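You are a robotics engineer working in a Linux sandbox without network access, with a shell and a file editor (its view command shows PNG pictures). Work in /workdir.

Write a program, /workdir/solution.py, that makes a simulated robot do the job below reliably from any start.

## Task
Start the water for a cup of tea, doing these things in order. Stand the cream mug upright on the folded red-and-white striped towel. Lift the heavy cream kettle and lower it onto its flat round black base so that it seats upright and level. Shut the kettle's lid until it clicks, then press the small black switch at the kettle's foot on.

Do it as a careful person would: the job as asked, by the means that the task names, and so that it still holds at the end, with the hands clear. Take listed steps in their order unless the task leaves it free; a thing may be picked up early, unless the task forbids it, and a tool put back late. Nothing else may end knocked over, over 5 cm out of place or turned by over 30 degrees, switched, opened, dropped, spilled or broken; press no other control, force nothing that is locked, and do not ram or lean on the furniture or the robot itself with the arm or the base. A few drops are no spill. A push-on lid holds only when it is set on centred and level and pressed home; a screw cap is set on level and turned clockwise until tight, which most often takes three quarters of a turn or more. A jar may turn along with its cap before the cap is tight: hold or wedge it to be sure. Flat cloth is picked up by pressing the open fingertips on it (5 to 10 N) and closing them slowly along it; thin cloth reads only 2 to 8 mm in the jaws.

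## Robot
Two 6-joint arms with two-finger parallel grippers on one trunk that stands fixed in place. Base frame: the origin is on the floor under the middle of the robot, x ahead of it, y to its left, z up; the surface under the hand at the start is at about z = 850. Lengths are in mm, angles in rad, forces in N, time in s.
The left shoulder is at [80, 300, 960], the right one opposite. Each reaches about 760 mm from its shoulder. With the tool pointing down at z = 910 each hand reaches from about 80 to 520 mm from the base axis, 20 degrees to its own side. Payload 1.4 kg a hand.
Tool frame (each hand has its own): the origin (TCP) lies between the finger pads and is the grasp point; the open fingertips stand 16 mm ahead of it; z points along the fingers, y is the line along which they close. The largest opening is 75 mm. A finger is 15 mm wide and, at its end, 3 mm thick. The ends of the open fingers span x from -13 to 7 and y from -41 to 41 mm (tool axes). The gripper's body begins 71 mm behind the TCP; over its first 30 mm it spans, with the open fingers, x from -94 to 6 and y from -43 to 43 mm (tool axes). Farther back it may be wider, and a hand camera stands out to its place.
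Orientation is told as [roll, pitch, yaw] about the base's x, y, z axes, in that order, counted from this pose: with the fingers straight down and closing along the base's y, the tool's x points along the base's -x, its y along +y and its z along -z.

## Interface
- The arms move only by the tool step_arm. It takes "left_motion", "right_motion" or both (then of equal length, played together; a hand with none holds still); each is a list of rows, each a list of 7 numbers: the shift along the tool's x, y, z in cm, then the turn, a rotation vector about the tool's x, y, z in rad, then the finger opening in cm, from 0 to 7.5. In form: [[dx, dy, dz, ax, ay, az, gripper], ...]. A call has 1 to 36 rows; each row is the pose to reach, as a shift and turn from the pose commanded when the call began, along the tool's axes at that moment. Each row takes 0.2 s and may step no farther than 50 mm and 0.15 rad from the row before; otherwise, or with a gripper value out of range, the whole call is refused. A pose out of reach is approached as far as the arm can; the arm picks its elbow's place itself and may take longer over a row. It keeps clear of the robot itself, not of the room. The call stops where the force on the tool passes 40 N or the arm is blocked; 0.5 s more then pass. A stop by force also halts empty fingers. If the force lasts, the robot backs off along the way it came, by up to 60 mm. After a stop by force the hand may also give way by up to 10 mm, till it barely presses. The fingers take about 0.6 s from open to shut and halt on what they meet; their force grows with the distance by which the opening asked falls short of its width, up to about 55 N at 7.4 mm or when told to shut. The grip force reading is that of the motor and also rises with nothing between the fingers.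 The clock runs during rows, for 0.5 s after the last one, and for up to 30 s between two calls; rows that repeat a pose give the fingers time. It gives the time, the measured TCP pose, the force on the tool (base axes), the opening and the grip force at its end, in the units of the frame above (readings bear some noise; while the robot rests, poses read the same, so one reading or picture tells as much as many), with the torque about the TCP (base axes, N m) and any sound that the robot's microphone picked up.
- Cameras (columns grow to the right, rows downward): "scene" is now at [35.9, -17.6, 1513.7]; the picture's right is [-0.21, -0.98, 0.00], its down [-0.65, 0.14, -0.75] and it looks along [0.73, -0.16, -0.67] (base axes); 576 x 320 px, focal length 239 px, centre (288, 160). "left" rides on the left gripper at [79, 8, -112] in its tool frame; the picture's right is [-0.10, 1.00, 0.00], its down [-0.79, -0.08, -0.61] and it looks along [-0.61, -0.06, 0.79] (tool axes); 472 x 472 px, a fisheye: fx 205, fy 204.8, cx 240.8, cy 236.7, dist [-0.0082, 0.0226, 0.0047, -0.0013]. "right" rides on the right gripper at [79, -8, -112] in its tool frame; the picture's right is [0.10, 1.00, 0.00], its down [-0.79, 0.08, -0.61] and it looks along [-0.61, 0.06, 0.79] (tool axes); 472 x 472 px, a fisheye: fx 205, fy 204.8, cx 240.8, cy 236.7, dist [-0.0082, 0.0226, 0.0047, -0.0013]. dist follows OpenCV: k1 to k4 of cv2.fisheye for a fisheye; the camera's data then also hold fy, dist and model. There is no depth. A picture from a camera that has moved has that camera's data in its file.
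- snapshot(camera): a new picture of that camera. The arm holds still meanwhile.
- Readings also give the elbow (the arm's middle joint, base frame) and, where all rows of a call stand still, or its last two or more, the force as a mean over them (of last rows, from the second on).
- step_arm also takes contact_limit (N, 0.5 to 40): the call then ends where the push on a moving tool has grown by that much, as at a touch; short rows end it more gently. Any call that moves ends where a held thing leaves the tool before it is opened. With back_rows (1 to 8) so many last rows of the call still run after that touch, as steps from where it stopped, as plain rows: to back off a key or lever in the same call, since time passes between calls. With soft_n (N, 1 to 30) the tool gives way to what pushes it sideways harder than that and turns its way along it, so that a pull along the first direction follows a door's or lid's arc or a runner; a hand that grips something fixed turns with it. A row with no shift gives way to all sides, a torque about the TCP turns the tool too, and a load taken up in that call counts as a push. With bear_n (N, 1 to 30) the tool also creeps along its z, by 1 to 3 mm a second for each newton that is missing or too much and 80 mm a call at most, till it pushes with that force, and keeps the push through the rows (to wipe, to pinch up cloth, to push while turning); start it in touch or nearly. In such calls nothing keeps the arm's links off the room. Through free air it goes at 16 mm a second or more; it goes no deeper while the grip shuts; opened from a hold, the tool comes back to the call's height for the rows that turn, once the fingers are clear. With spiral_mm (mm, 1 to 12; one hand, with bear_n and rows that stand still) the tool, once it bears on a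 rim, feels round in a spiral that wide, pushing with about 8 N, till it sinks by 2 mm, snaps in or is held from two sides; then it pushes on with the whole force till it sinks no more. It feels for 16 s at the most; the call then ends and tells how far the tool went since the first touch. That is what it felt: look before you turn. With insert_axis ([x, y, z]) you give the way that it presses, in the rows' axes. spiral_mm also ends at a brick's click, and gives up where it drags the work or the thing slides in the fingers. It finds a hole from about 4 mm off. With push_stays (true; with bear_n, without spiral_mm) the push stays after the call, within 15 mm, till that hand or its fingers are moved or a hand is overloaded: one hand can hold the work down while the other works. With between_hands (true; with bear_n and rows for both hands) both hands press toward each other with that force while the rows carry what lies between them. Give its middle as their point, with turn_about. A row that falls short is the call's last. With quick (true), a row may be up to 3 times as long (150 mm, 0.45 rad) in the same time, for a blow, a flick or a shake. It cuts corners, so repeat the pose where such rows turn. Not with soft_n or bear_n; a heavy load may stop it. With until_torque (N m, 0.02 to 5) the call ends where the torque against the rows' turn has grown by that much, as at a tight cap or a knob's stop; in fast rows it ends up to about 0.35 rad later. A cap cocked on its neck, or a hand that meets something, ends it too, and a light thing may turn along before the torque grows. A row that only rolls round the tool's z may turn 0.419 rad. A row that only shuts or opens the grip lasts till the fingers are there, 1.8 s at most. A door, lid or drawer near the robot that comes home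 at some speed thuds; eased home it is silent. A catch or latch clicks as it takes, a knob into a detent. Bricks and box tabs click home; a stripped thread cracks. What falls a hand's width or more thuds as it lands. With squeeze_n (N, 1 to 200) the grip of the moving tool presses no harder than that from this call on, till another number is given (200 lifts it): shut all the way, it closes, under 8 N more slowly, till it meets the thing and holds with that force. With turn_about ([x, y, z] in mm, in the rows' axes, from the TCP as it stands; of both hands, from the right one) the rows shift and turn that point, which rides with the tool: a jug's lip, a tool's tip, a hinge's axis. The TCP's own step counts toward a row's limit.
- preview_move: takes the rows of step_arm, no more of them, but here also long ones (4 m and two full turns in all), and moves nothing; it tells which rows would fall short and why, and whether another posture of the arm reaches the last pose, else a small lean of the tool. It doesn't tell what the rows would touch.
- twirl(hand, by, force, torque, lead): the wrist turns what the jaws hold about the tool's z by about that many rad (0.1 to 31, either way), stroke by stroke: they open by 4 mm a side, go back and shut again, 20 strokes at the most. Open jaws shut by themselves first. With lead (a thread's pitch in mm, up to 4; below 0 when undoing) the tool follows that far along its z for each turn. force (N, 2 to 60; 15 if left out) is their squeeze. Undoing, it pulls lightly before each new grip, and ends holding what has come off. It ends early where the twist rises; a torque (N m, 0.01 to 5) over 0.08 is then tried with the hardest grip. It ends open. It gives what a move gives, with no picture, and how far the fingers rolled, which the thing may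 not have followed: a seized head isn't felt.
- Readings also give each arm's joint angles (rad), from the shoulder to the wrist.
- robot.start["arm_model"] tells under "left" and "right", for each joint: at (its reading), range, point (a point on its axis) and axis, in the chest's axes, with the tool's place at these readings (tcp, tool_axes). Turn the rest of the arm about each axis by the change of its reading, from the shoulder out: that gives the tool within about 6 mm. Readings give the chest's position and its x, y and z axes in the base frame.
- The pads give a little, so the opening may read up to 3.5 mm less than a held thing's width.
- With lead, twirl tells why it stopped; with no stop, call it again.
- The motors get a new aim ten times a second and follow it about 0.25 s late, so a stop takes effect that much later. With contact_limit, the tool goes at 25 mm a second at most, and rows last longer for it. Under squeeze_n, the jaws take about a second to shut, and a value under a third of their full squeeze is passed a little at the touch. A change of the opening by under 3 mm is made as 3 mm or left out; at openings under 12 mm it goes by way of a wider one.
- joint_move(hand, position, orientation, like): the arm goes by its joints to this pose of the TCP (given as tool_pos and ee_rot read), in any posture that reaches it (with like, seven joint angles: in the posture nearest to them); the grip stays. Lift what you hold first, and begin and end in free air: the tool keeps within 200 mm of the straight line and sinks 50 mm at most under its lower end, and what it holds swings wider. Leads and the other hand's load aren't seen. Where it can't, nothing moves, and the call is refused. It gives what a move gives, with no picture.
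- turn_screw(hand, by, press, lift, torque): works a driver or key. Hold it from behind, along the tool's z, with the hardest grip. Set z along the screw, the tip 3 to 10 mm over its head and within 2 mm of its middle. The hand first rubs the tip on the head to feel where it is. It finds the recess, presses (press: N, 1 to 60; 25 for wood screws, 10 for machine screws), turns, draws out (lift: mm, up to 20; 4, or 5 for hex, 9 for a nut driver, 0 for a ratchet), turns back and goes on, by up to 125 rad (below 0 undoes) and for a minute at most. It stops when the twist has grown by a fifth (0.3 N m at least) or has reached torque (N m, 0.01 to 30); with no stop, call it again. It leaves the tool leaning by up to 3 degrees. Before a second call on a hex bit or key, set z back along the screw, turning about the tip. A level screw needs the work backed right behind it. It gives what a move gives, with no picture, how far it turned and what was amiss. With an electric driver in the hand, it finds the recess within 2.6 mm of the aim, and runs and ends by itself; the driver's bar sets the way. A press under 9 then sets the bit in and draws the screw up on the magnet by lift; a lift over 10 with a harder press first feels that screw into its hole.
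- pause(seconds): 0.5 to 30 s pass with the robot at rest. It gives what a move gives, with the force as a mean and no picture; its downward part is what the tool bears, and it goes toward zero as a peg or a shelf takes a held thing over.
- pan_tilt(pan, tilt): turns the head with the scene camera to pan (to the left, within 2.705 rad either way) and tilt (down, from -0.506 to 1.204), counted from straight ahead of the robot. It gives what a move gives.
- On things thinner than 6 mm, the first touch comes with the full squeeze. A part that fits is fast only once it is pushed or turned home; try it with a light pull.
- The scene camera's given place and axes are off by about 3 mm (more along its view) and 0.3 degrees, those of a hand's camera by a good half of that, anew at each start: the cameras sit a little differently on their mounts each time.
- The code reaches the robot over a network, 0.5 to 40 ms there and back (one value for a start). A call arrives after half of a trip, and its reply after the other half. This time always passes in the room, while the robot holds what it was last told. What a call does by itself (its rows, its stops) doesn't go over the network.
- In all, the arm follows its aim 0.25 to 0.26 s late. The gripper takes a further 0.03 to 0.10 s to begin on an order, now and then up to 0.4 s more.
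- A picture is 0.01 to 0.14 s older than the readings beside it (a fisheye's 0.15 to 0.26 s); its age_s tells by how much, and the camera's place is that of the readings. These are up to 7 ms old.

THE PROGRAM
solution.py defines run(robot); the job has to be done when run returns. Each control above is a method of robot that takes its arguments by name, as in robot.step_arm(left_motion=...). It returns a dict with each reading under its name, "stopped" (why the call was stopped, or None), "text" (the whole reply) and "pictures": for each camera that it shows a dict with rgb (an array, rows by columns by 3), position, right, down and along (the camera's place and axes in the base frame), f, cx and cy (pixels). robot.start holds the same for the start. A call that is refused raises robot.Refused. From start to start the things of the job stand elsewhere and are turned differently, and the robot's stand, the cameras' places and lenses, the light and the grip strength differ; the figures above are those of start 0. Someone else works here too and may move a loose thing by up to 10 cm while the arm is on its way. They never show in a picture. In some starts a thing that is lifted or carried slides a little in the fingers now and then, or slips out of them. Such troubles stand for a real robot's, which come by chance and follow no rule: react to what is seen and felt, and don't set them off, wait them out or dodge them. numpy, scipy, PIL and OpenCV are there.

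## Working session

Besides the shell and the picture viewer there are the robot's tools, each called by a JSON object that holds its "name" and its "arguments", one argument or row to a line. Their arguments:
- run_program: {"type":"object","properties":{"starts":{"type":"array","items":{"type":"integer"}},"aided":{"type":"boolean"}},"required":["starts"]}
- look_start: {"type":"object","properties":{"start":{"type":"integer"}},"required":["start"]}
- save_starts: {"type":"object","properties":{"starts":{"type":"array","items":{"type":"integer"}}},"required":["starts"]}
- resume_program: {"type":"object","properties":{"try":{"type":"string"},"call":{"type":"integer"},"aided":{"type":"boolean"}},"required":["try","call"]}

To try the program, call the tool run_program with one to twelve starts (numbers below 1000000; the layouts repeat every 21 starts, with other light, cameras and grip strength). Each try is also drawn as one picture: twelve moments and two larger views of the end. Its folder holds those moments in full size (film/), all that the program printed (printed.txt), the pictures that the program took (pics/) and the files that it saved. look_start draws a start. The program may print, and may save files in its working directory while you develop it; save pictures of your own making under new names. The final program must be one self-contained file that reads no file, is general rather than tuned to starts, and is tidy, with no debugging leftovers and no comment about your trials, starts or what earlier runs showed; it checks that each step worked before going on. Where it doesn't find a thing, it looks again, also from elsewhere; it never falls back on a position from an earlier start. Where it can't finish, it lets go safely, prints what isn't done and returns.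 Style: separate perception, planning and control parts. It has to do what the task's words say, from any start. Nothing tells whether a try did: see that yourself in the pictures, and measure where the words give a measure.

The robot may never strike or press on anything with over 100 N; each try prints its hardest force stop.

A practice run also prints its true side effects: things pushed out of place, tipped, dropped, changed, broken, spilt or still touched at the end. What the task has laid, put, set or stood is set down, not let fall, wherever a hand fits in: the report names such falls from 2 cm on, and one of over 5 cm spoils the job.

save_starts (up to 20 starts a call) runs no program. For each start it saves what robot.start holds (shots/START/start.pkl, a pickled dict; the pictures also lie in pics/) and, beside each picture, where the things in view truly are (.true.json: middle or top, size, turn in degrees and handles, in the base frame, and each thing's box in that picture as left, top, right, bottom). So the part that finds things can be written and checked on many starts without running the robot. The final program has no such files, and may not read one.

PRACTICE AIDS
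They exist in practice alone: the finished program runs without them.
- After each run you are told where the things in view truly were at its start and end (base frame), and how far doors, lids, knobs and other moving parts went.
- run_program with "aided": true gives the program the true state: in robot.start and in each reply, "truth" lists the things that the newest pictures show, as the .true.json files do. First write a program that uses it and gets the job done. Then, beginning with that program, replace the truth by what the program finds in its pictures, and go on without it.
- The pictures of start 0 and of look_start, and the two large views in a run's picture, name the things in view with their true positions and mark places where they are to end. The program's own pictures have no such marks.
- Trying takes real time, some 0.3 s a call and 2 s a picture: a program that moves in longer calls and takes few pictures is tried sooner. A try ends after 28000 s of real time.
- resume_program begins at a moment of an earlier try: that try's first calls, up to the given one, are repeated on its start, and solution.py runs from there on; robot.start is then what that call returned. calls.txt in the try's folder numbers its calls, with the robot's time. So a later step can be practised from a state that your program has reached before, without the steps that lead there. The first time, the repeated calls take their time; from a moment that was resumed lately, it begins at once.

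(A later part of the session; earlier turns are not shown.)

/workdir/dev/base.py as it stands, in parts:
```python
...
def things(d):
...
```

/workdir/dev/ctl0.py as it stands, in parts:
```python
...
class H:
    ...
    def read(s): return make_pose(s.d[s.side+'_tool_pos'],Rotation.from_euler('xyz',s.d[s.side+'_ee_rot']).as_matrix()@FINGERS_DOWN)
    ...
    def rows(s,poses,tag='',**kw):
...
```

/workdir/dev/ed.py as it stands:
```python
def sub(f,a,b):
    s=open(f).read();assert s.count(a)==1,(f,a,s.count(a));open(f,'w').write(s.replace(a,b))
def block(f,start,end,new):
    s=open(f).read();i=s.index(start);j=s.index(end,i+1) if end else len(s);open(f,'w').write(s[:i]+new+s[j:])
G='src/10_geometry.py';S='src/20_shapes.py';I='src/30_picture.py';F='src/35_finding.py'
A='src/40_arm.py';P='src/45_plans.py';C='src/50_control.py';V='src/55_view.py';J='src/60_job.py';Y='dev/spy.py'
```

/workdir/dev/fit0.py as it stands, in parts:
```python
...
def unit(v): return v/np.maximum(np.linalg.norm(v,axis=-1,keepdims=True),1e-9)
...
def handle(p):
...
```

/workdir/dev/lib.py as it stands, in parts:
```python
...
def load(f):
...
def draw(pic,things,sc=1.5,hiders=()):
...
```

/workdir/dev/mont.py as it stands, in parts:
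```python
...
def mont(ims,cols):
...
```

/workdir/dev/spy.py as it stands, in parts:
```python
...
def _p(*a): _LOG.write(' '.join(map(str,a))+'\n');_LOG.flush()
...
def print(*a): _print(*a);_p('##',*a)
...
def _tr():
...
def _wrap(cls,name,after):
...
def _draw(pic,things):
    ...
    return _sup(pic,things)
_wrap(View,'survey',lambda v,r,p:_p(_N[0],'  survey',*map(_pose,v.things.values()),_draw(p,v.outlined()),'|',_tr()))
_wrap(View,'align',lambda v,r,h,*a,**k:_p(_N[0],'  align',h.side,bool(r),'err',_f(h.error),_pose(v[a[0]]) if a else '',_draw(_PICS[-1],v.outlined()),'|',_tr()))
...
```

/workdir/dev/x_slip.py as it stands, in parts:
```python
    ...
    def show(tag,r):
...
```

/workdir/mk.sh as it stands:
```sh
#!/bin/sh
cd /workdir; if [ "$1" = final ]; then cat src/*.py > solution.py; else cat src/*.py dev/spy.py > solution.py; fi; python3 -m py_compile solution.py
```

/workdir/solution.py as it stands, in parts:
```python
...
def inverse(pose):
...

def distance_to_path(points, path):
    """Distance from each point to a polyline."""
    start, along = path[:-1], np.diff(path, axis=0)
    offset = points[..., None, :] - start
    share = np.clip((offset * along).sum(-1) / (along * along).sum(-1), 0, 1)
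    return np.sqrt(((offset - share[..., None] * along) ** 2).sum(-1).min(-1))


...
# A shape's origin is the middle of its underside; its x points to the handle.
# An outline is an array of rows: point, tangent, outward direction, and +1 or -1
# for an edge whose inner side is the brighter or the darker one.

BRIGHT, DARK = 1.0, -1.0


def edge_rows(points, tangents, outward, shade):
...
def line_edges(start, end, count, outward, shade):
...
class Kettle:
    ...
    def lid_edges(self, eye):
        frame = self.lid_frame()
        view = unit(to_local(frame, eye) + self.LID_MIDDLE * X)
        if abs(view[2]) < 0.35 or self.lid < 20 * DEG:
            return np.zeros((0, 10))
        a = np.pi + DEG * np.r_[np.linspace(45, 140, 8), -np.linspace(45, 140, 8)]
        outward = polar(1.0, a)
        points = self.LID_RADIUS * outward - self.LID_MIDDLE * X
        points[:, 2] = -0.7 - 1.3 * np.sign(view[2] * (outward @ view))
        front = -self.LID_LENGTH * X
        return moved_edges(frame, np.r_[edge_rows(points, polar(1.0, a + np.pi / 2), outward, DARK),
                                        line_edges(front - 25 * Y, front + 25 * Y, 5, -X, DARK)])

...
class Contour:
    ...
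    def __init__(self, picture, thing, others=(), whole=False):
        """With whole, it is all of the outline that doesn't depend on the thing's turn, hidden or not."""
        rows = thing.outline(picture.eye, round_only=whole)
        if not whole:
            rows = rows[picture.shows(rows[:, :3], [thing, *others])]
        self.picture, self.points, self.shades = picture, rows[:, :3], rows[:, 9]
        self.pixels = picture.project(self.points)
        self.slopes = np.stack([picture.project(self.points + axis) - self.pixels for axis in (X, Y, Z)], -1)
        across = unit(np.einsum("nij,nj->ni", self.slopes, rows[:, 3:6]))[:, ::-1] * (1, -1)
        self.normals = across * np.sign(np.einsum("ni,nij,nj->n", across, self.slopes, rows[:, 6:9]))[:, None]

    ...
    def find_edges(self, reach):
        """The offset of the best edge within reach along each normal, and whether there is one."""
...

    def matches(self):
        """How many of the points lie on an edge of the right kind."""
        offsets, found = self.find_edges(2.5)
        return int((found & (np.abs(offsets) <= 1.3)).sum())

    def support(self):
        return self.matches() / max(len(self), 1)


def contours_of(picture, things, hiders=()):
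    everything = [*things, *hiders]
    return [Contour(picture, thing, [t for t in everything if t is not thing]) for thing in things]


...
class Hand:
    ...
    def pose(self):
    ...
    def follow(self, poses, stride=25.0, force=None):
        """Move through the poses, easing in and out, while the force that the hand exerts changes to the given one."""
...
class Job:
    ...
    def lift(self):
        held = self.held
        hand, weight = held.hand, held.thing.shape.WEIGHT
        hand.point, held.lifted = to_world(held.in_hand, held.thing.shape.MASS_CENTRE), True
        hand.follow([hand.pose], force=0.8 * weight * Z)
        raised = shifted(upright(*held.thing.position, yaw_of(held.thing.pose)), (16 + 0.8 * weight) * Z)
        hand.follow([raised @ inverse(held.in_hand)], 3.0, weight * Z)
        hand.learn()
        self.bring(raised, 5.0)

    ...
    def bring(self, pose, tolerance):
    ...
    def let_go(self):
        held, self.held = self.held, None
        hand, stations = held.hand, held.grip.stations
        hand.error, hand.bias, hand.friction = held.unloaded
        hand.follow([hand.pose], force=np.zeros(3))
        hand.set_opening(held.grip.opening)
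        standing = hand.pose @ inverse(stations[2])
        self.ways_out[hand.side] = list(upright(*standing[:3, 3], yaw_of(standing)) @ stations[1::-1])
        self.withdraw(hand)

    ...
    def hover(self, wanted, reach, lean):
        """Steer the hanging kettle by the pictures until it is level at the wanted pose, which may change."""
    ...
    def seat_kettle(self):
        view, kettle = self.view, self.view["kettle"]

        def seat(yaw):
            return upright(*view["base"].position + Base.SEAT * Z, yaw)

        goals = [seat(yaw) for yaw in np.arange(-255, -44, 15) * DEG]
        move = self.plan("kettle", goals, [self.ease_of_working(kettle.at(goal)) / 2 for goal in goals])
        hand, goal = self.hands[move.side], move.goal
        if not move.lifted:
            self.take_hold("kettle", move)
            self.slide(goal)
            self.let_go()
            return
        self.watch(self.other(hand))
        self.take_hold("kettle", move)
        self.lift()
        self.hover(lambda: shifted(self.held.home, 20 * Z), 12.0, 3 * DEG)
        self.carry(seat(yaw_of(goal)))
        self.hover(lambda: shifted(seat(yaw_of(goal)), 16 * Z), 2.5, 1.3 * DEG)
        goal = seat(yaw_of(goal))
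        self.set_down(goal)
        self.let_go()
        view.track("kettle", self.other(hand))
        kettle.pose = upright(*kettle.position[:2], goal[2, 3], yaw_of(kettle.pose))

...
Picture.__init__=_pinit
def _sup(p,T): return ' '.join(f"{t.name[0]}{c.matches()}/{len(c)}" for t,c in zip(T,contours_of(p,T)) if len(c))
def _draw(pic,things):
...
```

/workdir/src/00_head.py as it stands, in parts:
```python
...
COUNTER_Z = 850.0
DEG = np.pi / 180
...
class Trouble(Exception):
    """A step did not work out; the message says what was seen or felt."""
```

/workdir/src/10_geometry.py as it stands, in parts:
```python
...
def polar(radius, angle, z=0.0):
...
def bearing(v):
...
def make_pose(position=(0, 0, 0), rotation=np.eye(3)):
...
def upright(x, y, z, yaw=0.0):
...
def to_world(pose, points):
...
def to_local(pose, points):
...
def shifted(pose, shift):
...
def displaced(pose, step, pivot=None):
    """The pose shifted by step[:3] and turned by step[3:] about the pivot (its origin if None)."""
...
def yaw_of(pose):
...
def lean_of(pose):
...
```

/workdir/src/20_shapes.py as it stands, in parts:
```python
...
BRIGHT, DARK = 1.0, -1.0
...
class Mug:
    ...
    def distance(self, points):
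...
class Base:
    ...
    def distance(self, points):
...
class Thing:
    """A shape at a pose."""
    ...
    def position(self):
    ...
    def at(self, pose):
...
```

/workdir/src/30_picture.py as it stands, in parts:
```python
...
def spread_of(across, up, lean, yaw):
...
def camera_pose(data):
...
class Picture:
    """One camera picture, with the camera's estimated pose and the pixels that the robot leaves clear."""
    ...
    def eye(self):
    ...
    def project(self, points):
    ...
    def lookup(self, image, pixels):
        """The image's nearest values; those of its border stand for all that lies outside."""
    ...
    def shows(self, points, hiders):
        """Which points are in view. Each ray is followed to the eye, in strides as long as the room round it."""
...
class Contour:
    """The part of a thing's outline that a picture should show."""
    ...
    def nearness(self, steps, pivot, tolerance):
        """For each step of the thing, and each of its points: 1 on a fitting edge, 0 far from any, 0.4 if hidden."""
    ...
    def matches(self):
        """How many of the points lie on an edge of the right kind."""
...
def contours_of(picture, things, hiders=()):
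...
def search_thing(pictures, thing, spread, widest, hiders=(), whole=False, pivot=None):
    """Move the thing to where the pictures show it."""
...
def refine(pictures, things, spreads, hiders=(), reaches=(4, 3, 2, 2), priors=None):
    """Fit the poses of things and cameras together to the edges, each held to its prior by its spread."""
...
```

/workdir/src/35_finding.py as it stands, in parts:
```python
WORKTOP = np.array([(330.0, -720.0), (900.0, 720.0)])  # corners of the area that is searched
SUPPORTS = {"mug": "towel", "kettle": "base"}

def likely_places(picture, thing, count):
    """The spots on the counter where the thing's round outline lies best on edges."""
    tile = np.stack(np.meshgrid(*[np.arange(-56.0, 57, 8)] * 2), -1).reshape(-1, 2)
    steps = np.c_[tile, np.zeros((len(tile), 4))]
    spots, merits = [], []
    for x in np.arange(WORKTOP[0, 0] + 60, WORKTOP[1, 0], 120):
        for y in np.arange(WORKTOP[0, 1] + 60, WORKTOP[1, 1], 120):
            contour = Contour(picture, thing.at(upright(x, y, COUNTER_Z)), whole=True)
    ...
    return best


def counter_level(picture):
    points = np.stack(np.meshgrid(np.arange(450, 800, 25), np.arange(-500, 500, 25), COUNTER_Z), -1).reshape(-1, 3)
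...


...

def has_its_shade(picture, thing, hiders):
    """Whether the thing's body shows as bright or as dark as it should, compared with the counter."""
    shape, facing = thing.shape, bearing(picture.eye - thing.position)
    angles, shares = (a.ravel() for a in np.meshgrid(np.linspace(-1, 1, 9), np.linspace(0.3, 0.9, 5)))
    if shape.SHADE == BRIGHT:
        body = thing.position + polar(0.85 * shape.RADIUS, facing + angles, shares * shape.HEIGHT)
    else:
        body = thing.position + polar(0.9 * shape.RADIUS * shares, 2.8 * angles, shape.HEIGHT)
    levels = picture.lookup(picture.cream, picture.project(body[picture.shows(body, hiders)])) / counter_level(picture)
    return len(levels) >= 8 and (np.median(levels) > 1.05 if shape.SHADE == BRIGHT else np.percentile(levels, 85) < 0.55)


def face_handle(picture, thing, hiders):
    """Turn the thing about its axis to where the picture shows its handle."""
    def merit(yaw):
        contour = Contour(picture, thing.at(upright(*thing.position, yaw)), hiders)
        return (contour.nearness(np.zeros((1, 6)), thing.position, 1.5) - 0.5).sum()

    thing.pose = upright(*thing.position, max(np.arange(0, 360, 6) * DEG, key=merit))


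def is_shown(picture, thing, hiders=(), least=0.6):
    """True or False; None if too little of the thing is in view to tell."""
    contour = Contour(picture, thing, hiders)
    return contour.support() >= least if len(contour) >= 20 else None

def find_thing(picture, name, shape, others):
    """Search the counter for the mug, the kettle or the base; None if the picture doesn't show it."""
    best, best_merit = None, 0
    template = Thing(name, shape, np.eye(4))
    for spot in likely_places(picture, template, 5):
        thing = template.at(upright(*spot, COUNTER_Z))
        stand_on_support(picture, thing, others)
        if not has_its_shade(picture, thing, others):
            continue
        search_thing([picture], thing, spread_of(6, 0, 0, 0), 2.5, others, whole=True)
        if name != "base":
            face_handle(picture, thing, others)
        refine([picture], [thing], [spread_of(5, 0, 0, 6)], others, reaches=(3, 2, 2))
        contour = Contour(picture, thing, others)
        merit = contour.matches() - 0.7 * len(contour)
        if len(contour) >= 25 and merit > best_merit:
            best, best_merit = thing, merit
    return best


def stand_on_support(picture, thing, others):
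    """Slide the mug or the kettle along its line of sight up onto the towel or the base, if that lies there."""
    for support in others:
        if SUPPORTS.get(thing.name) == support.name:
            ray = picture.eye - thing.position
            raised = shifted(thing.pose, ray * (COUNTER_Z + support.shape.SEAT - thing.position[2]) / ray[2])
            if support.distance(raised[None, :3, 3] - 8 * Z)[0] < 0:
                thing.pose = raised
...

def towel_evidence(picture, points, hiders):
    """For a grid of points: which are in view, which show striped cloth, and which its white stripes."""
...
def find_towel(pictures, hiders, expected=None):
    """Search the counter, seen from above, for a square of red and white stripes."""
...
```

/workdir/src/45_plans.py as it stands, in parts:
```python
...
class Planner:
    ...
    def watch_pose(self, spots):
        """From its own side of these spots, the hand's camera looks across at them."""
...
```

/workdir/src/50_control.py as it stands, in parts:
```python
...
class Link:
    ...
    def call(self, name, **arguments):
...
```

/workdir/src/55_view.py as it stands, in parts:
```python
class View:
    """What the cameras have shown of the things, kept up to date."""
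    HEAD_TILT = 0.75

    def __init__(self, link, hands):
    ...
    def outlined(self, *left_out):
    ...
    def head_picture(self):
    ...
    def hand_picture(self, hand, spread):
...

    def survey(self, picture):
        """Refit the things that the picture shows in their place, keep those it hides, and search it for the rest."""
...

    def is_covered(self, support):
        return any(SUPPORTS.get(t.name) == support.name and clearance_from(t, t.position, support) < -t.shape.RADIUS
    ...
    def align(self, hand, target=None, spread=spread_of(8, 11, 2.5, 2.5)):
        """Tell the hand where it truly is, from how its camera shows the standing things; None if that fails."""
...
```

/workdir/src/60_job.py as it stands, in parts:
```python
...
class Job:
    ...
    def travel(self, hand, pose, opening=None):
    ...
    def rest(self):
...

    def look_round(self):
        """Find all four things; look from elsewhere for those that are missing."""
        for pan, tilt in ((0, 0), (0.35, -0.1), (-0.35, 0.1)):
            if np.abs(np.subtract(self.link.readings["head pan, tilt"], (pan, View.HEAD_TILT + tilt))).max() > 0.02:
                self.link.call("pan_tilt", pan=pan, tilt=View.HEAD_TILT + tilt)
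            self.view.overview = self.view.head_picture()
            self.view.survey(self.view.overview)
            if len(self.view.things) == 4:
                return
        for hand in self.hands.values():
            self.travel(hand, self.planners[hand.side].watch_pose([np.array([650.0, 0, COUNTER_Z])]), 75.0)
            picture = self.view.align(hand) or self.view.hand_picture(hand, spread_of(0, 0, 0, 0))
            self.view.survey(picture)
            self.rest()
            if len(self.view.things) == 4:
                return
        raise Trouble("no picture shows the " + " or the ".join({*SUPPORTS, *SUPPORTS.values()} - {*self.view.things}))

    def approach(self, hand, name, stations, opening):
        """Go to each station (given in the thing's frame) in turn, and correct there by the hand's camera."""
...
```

View /tmp/a.png

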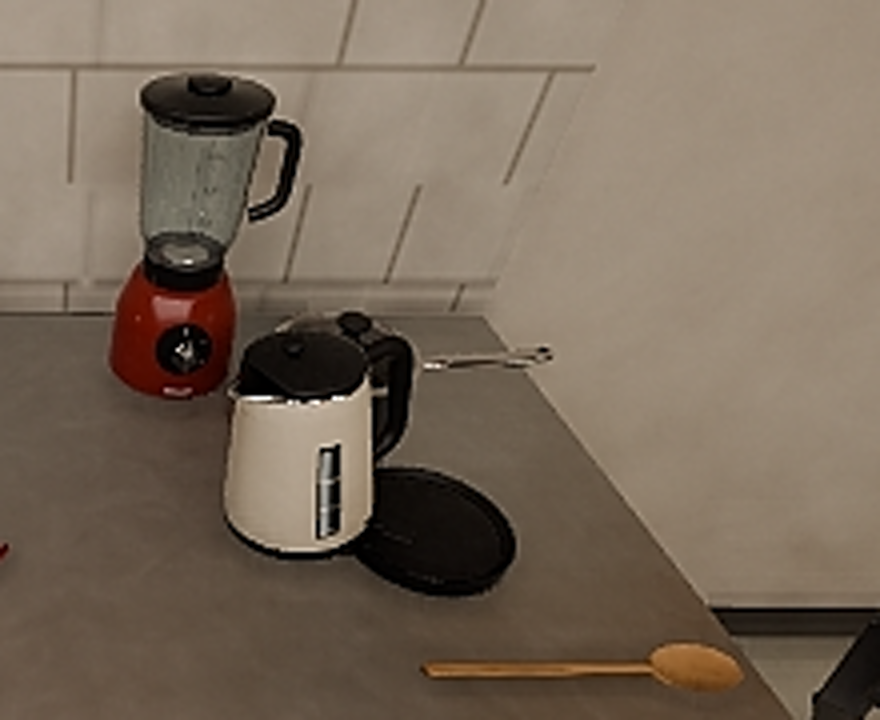

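```bash
cd /workdir && cp -r src /tmp/src_037 && cat > /tmp/e1.py <<'EOF'
exec(open('dev/ed.py').read())
block(F,'def likely_places','def counter_level','''def square_grid(reach, pitch):
    return np.stack(np.meshgrid(*[np.arange(-reach, reach + 1, pitch)] * 2, 0.0), -1).reshape(-1, 3)


def supports_among(things):
    return [thing for thing in things if thing.name in SUPPORTS.values()]


def ways_to_rest(thing, others):
    """The thing at its spot, flat on whatever lies there; near the towel's or the base's edge also leaning on that."""
    flat, leaning, radius = upright(*thing.position[:2], COUNTER_Z, yaw_of(thing.pose)), [], thing.shape.RADIUS
    probes = flat[:3, 3] + 9 * Z + [0 * X, X, Y]
    for support in supports_among(others) if thing.name in SUPPORTS else []:
        outside, *beside = support.shape.distance(to_local(support.pose, probes))
        if outside < 0:
            flat = shifted(flat, support.shape.SEAT * Z)
        elif outside < radius + 6:
            lean, outward = np.arctan(support.shape.HEIGHT / (outside + radius)), unit(np.r_[beside - outside, 0])
            leaning.append(displaced(flat, np.r_[radius * np.sin(lean) * Z, lean * np.cross(Z, outward)]))
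    return [thing.at(pose) for pose in (flat, *leaning)]


def resting_spread(thing, across, yaw):
    """Only a leaning thing's lean is in doubt."""
    return spread_of(across, 0, lean_of(thing.pose) / DEG / 4, yaw)


def upright_places(picture, thing, others, count):
    """The thing at the spots where its round outline lies best on edges."""
    tile, spots, merits, places = square_grid(56, 8), [], [], []
    for x in np.arange(WORKTOP[0, 0] + 60, WORKTOP[1, 0], 120):
        for y in np.arange(WORKTOP[0, 1] + 60, WORKTOP[1, 1], 120):
            middle = np.array([x, y, COUNTER_Z])
            contour = Contour(picture, thing.at(make_pose(middle)), whole=True)
            spots.append(middle + tile)
            merits.append(contour.nearness(np.c_[tile, 0 * tile], middle, 2.0).mean(1))
    spots, merits = np.concatenate(spots), np.concatenate(merits)
    for _ in range(count):
        spot = spots[merits.argmax()]
        merits = np.where(np.linalg.norm(spots - spot, axis=1) < 40, 0, merits)
        places.append(thing.at(make_pose(first_surface(picture.eye, spot, others))))
    return places


def first_surface(eye, spot, others):
    """Where the line of sight to a spot on the counter meets the towel or the base; else the spot itself."""
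    for support in supports_among(others):
        raised = spot + (eye - spot) * support.shape.SEAT / (eye - spot)[2]
        if support.distance(raised[None] - 8 * Z)[0] < 0:
            return raised
    return spot


def leaning_places(picture, thing, others, count):
    """The thing leaning on the towel or the base, at the spots where its round outline lies best on edges."""
    def merit(place):
        return Contour(picture, place, whole=True).nearness(np.zeros((1, 6)), place.position, 2.0).mean()

    places = [place for support in supports_among(others) for spot in support.position + square_grid(180, 12)
              for place in ways_to_rest(thing.at(make_pose(spot)), [support])[1:]]
    return sorted(places, key=merit)[-count:]


''')
block(F,'def has_its_shade','def is_shown','''def has_its_shade(picture, thing, hiders):
    """Whether the thing's body shows as bright or as dark as it should, compared with the counter."""
    shape, facing = thing.shape, bearing(to_local(thing.pose, picture.eye))
    angles, shares = (a.ravel() for a in np.meshgrid(np.linspace(-1, 1, 9), np.linspace(0.3, 0.9, 5)))
    if shape.SHADE == BRIGHT:
        body = to_world(thing.pose, polar(0.85 * shape.RADIUS, facing + angles, shares * shape.HEIGHT))
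    else:
        body = to_world(thing.pose, polar(0.9 * shape.RADIUS * shares, 2.8 * angles, shape.HEIGHT))
    levels = picture.lookup(picture.cream, picture.project(body[picture.shows(body, hiders)])) / counter_level(picture)
    if len(levels) < 8:
        return False
    return np.median(levels) > 1.05 if shape.SHADE == BRIGHT else np.percentile(levels, 85) < 0.55


def face_handle(picture, thing, hiders):
    """Turn the thing about its axis to where the picture shows its handle."""
    def merit(pose):
        contour = Contour(picture, thing.at(pose), hiders)
        return (contour.nearness(np.zeros((1, 6)), thing.position, 1.5) - 0.5).sum()

    thing.pose = max((thing.pose @ upright(0, 0, 0, yaw) for yaw in np.arange(0, 360, 6) * DEG), key=merit)


''')
block(F,'def find_thing','def towel_evidence','''def find_thing(picture, name, shape, others):
    """Search the counter for the mug, the kettle or the base; None if the picture doesn't show it."""
    best, best_merit = None, 0
    template, under = Thing(name, shape, np.eye(4)), others if name in SUPPORTS else []
    for thing in upright_places(picture, template, under, 5) + leaning_places(picture, template, under, 3):
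        if not has_its_shade(picture, thing, others):
            continue
        search_thing([picture], thing, resting_spread(thing, 6, 0), 2.5, others, whole=True)
        if name in SUPPORTS:
            face_handle(picture, thing, others)
        refine([picture], [thing], [resting_spread(thing, 5, 6)], others, reaches=(3, 2, 2))
        contour = Contour(picture, thing, others)
        merit = contour.matches() - 0.7 * len(contour)
        if len(contour) >= 25 and merit > best_merit:
            best, best_merit = thing, merit
    return best


def refit(picture, thing, others):
    """The thing near its last known spot, in the way to rest there that fits the picture best."""
    fits = ways_to_rest(thing, others)
    for fit in fits:
        refine([picture], [fit], [resting_spread(fit, 4, 5)], others)
    return max(fits, key=lambda fit: Contour(picture, fit, others).support())


''')
block(V,'    def survey','    def is_covered','''    def survey(self):
        """Refit the things that the head sees in their place, keep those that are hidden, and search for the rest."""
        self.overview = self.head_picture()
        for thing in self.outlined():
            others = self.others(thing.name)
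            fit = refit(self.overview, thing, others)
            verdict = is_shown(self.overview, fit, others, 0.68)
            if verdict:
                self.things[fit.name] = fit
            elif verdict is False and not self.is_covered(fit):
                del self.things[fit.name]
        if towel := find_towel([self.overview], self.outlined(), self.things.get("towel")):
            self.things["towel"] = towel
        self.search(self.overview)

    def search(self, picture):
        """Search the picture for the things whose place is not known."""
        for name in self.missing():
            if name == "towel":
                found = find_towel([picture], self.outlined())
            else:
                found = find_thing(picture, name, self.shapes[name], self.others())
            if found:
                self.things[name] = found

    def missing(self):
        return [name for name in ("base", "towel", "kettle", "mug") if name not in self.things]

''')
block(J,'    def look_round','    def approach','''    def look_round(self):
        """Find all four things; look from elsewhere for those that are missing."""
        view = self.view
        for pan, tilt in ((0, 0.75), (0.35, 0.65), (-0.35, 0.85)):
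            if np.abs(np.subtract(self.link.readings["head pan, tilt"], (pan, tilt))).max() > 0.02:
                self.link.call("pan_tilt", pan=pan, tilt=tilt)
            view.survey()
            if not view.missing():
                return
        for hand in self.hands.values():
            self.travel(hand, self.planners[hand.side].watch_pose([np.array([650.0, 0, COUNTER_Z])]), 75.0)
            view.search(view.align(hand) or view.hand_picture(hand, spread_of(0, 0, 0, 0)))
            self.rest()
            if not view.missing():
                return
        raise Trouble("no picture shows the " + " or the ".join(view.missing()))

''')
sub(V,'''    HEAD_TILT = 0.75
''','')
sub(Y,"_wrap(View,'survey',lambda v,r,p:_p(_N[0],'  survey',*map(_pose,v.things.values()),_draw(p,v.outlined()),'|',_tr()))","_wrap(View,'search',lambda v,r,p:_p(_N[0],'  survey',*map(_pose,v.things.values()),_draw(p,v.outlined()),'|',_tr()))")
EOF
python3 /tmp/e1.py && cat > dev/t_lean.py <<'EOF'
from lib import *
ims=[]
for f in sys.argv[1:]:
    d=load(f);p=Picture(d,camera_pose(d),spread_of(0,0,0,0));v=View(None,{});t0=time.time()
    v.head_picture=lambda:p
    v.survey()
    print(f[-32:],*[f"{t.name}({t.position[0]:.0f},{t.position[1]:.0f},{t.position[2]:.0f} y{yaw_of(t.pose)/DEG:.0f} t{lean_of(t.pose)/DEG:.1f})" for t in v.things.values()],*[f'{c.matches()}/{len(c)}' for c in contours_of(p,v.outlined())],f'{time.time()-t0:.1f}s')
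    ims.append(draw(p,v.outlined(),1.5))
cv2.imwrite('view/v.png',mont(ims[:4],2))
EOF
python3 dev/t_lean.py runs/037_start12/pics/{156,158,160}_scene.png runs/037_start13/pics/198_scene.png
```

```text
s/037_start12/pics/156_scene.png base(654,-443,850 y0 t0.0) kettle(677,-303,863 y-68 t10.7) mug(620,141,850 y137 t0.0) 48/48 138/178 55/67 4.9s
s/037_start12/pics/158_scene.png base(651,-442,850 y0 t0.0) kettle(674,-302,866 y-68 t10.7) mug(619,140,850 y139 t0.0) 47/48 140/177 56/66 4.8s
s/037_start12/pics/160_scene.png base(657,-444,850 y-0 t0.0) kettle(681,-304,863 y-68 t11.3) mug(625,144,850 y140 t0.0) 49/50 135/179 59/66 5.5s
s/037_start13/pics/198_scene.png kettle(590,-75,850 y-38 t0.0) mug(599,348,850 y-131 t0.0) 130/160 45/51 2.0s
```

View /workdir/view/v.png

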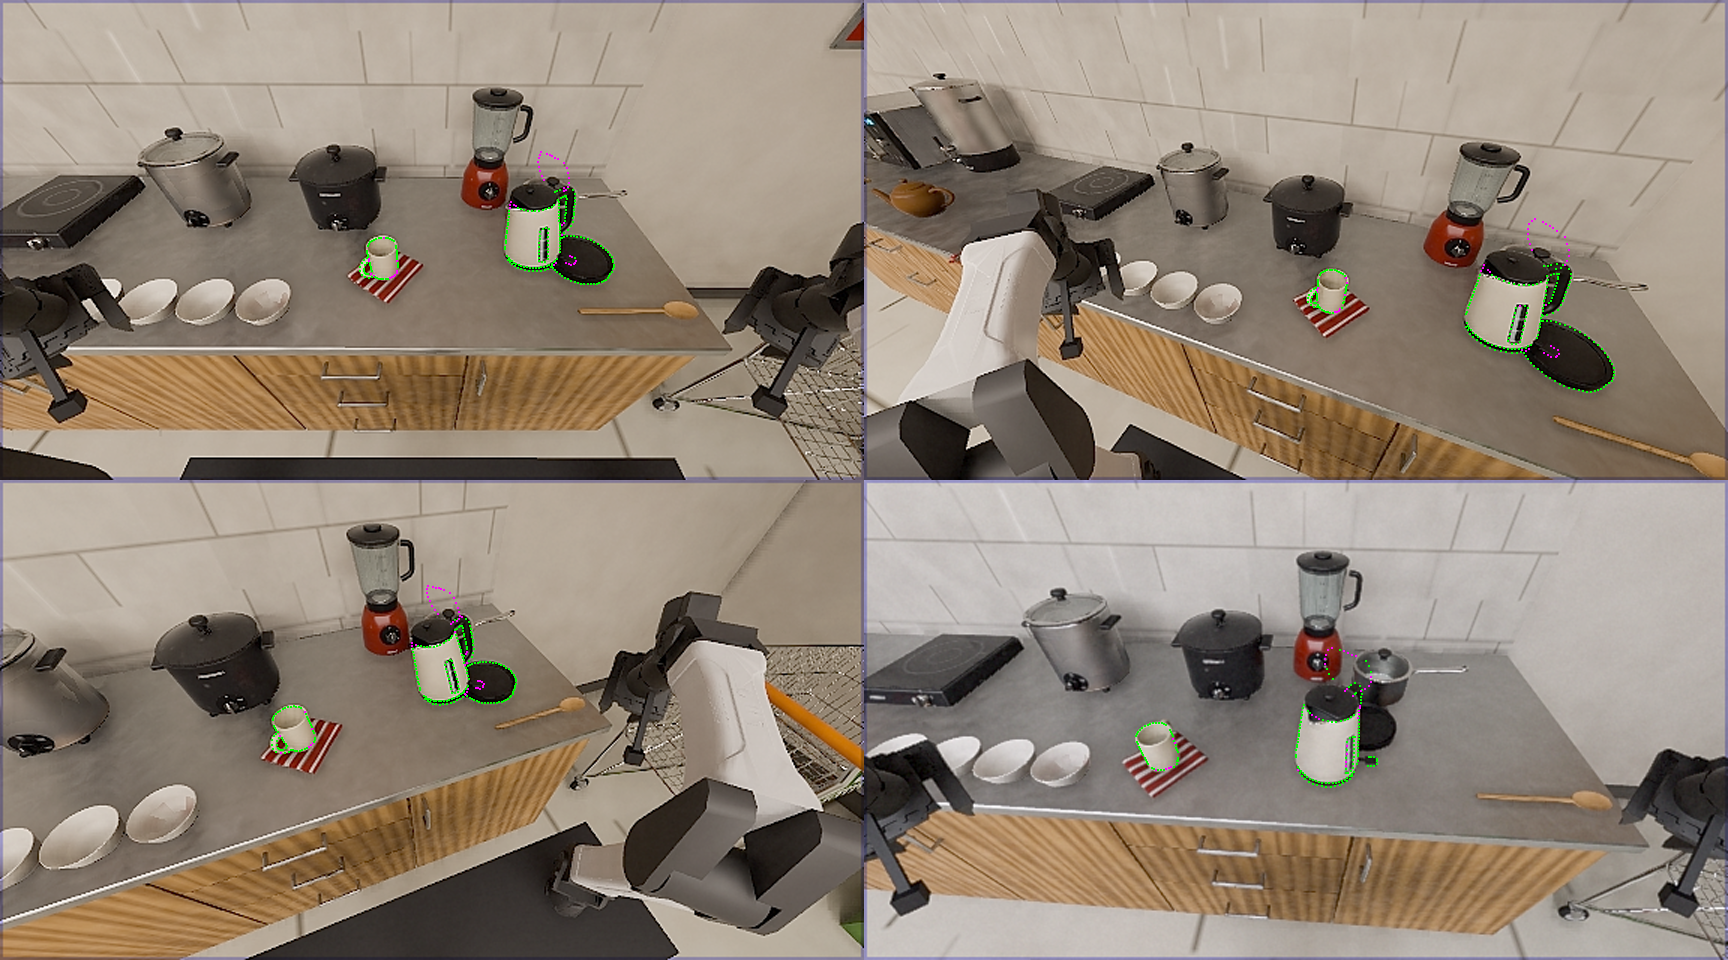

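```bash
cd /workdir && cat > dev/sups.py <<'EOF'
import glob,re,sys,numpy as np
from collections import defaultdict
D=defaultdict(list)
for r in sys.argv[1:]:
  for f in glob.glob(f'runs/{r}_*/trace.txt'):
    for l in open(f):
        m=re.match(r'(\d+) +(survey|align|inhand|track)',l)
        if not m: continue
        body=l.split('|')[0]
        tgt=re.search(r'\] (\w)\w+\(',body)
        for j,part in enumerate(body.split(';')):
          for n,a,b in re.findall(r' ([bkm])(\d+)/(\d+)',part):
            if m[2]=='align' and (not tgt or tgt[1]!=n):continue
            if m[2]=='track' and n=='m':continue
            if int(b)>=20:D[m[2]+str(j),n].append((int(a)/int(b),int(b),f[5:-10]+':'+m[1]))
for k,v in sorted(D.items()):
    v.sort();print(k,len(v),np.percentile([x[0] for x in v],[0,2,10,50]).round(2),[f'{x[0]:.2f}/{x[1]} {x[2]}' for x in v[:3]])
EOF
python3 dev/sups.py 036 037
```

```text
('align0', 'k') 215 [0.59 0.68 0.77 0.84] ['0.59/142 037_start13:172', '0.60/122 037_start13:174', '0.65/43 037_start13:180']
('align0', 'm') 84 [0.05 0.07 0.65 0.84] ['0.05/65 037_start14:10', '0.06/53 037_start9:38', '0.08/65 036_start9:10']
('inhand0', 'k') 196 [0.49 0.65 0.68 0.79] ['0.49/45 037_start13:184', '0.64/56 037_start17:152', '0.65/40 037_start9:112']
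('inhand0', 'm') 229 [0.55 0.62 0.68 0.79] ['0.55/53 037_start12:55', '0.55/56 036_start9:22', '0.55/56 037_start9:15']
('survey0', 'b') 140 [0.16 0.31 0.76 0.91] ['0.16/31 037_start12:138', '0.16/55 037_start12:186', '0.23/62 037_start12:210']
('survey0', 'k') 115 [0.16 0.79 0.87 0.93] ['0.16/80 037_start12:198', '0.75/88 037_start12:210', '0.79/138 036_start9:361']
('survey0', 'm') 147 [0.08 0.1  0.82 0.92] ['0.08/50 037_start12:171', '0.09/68 037_start12:210', '0.10/50 037_start12:183']
('track0', 'b') 46 [0.82 0.84 0.86 0.88] ['0.82/44 036_start1:139', '0.84/43 036_start9:273', '0.84/44 036_start5:121']
('track0', 'k') 63 [0.71 0.72 0.79 0.85] ['0.71/151 037_start13:202', '0.72/152 037_start13:208', '0.72/152 037_start13:213']
('track1', 'b') 63 [0.   0.39 0.57 0.93] ['0.00/28 037_start9:137', '0.35/31 036_start1:113', '0.51/35 037_start17:128']
('track1', 'k') 63 [0.57 0.61 0.7  0.83] ['0.57/94 037_start13:213', '0.61/94 037_start13:208', '0.64/105 037_start13:202']
```

```bash
cd /workdir && cat > /tmp/e2.py <<'EOF'
exec(open('dev/ed.py').read())
sub(S,'''# An outline is an array of rows: point, tangent, outward direction, and +1 or -1
# for an edge whose inner side is the brighter or the darker one.

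BRIGHT, DARK = 1.0, -1.0
''','''# An outline is an array of rows: point, tangent, outward direction, and shade. The shade's sign tells
# whether the edge's inner side is the brighter or the darker one, its size how sure the edge is to show.

BRIGHT, DARK, PERHAPS_DARK = 1.0, -1.0, -0.1
''')
sub(S,'''np.r_[edge_rows(points, polar(1.0, a + np.pi / 2), outward, DARK),
                                        line_edges(front - 25 * Y, front + 25 * Y, 5, -X, DARK)])''','''np.r_[edge_rows(points, polar(1.0, a + np.pi / 2), outward, PERHAPS_DARK),
                                        line_edges(front - 25 * Y, front + 25 * Y, 5, -X, PERHAPS_DARK)])''')
sub(I,'''        self.picture, self.points, self.shades = picture, rows[:, :3], rows[:, 9]
''','''        self.picture, self.points = picture, rows[:, :3]
        self.shades, self.sureness = np.sign(rows[:, 9]), np.abs(rows[:, 9])
''')
block(I,'    def matches(self)','def contours_of','''    def support(self):
        """The share of the contour that lies on an edge of the right kind."""
        offsets, found = self.find_edges(2.5)
        return self.sureness[found & (np.abs(offsets) <= 1.3)].sum() / max(self.sureness.sum(), 1)


''')
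sub(F,'merit = contour.matches() - 0.7 * len(contour)','merit = (contour.support() - 0.7) * len(contour)')
sub(Y,'{t.name[0]}{c.matches()}/{len(c)}','{t.name[0]}{c.support()*len(c):.0f}/{len(c)}')
sub('dev/t_lean.py','{c.matches()}/{len(c)}','{c.support():.2f}/{len(c)}')
sub(J,'''        self.hover(lambda: shifted(self.held.home, 20 * Z), 12.0, 3 * DEG)''','''        self.hover(lambda: shifted(levelled(self.held.home), 20 * Z), 12.0, 3 * DEG)''')
sub(J,'''shifted(upright(*held.thing.position, yaw_of(held.thing.pose)), (16''','''shifted(levelled(held.thing.pose), (16''')
sub(J,'''        standing = hand.pose @ inverse(stations[2])
        self.ways_out[hand.side] = list(upright(*standing[:3, 3], yaw_of(standing)) @ stations[1::-1])''','''        self.ways_out[hand.side] = list(levelled(hand.pose @ inverse(stations[2])) @ stations[1::-1])''')
sub(G,'''def distance_to_path''','''def levelled(pose):
    return upright(*pose[:3, 3], yaw_of(pose))


def distance_to_path''')
EOF
python3 /tmp/e2.py && python3 dev/t_lean.py runs/037_start12/pics/156_scene.png runs/037_start13/pics/198_scene.png
cat > dev/x_miss.py <<'EOF'

# experiment: deliberate mis-seating
_OFF=[12,25,45,70,100,135];_sd=Job.set_down
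_R=None
def _set_down(self,goal):
    global _R
    h=self.held
    if _R is None:_R=np.random.default_rng(int(abs(self.view['base'].position[1])*10));_R.shuffle(_OFF);del _OFF[3:]
    if h.thing.name=='kettle' and goal[2,3]>860 and _OFF:
        d=_OFF.pop()
        for _ in range(50):
            a=_R.uniform(0,2*np.pi)
            if d*np.cos(a)<25 and d*np.cos(a)>-60 and np.linalg.norm(goal[:3,3]+polar(d,a)-self.view['mug'].position)>230:break
        _p('  ## offset',d,round(a/DEG))
        goal=shifted(goal,polar(d,a,5))
        h.hand.follow([shifted(goal,14*Z)@inverse(h.in_hand)],6.0);self.bring(shifted(goal,14*Z),4.0)
    _sd(self,goal)
Job.set_down=_set_down
EOF
./mk.sh && cat dev/x_miss.py >> solution.py
```

```text
s/037_start12/pics/156_scene.png base(654,-443,850 y0 t0.0) kettle(677,-303,863 y-68 t10.7) mug(620,141,850 y137 t0.0) 1.00/48 0.87/178 0.82/67 4.6s
s/037_start13/pics/198_scene.png kettle(590,-75,850 y-38 t0.0) mug(599,348,850 y-131 t0.0) 0.88/160 0.88/51 2.0s
```

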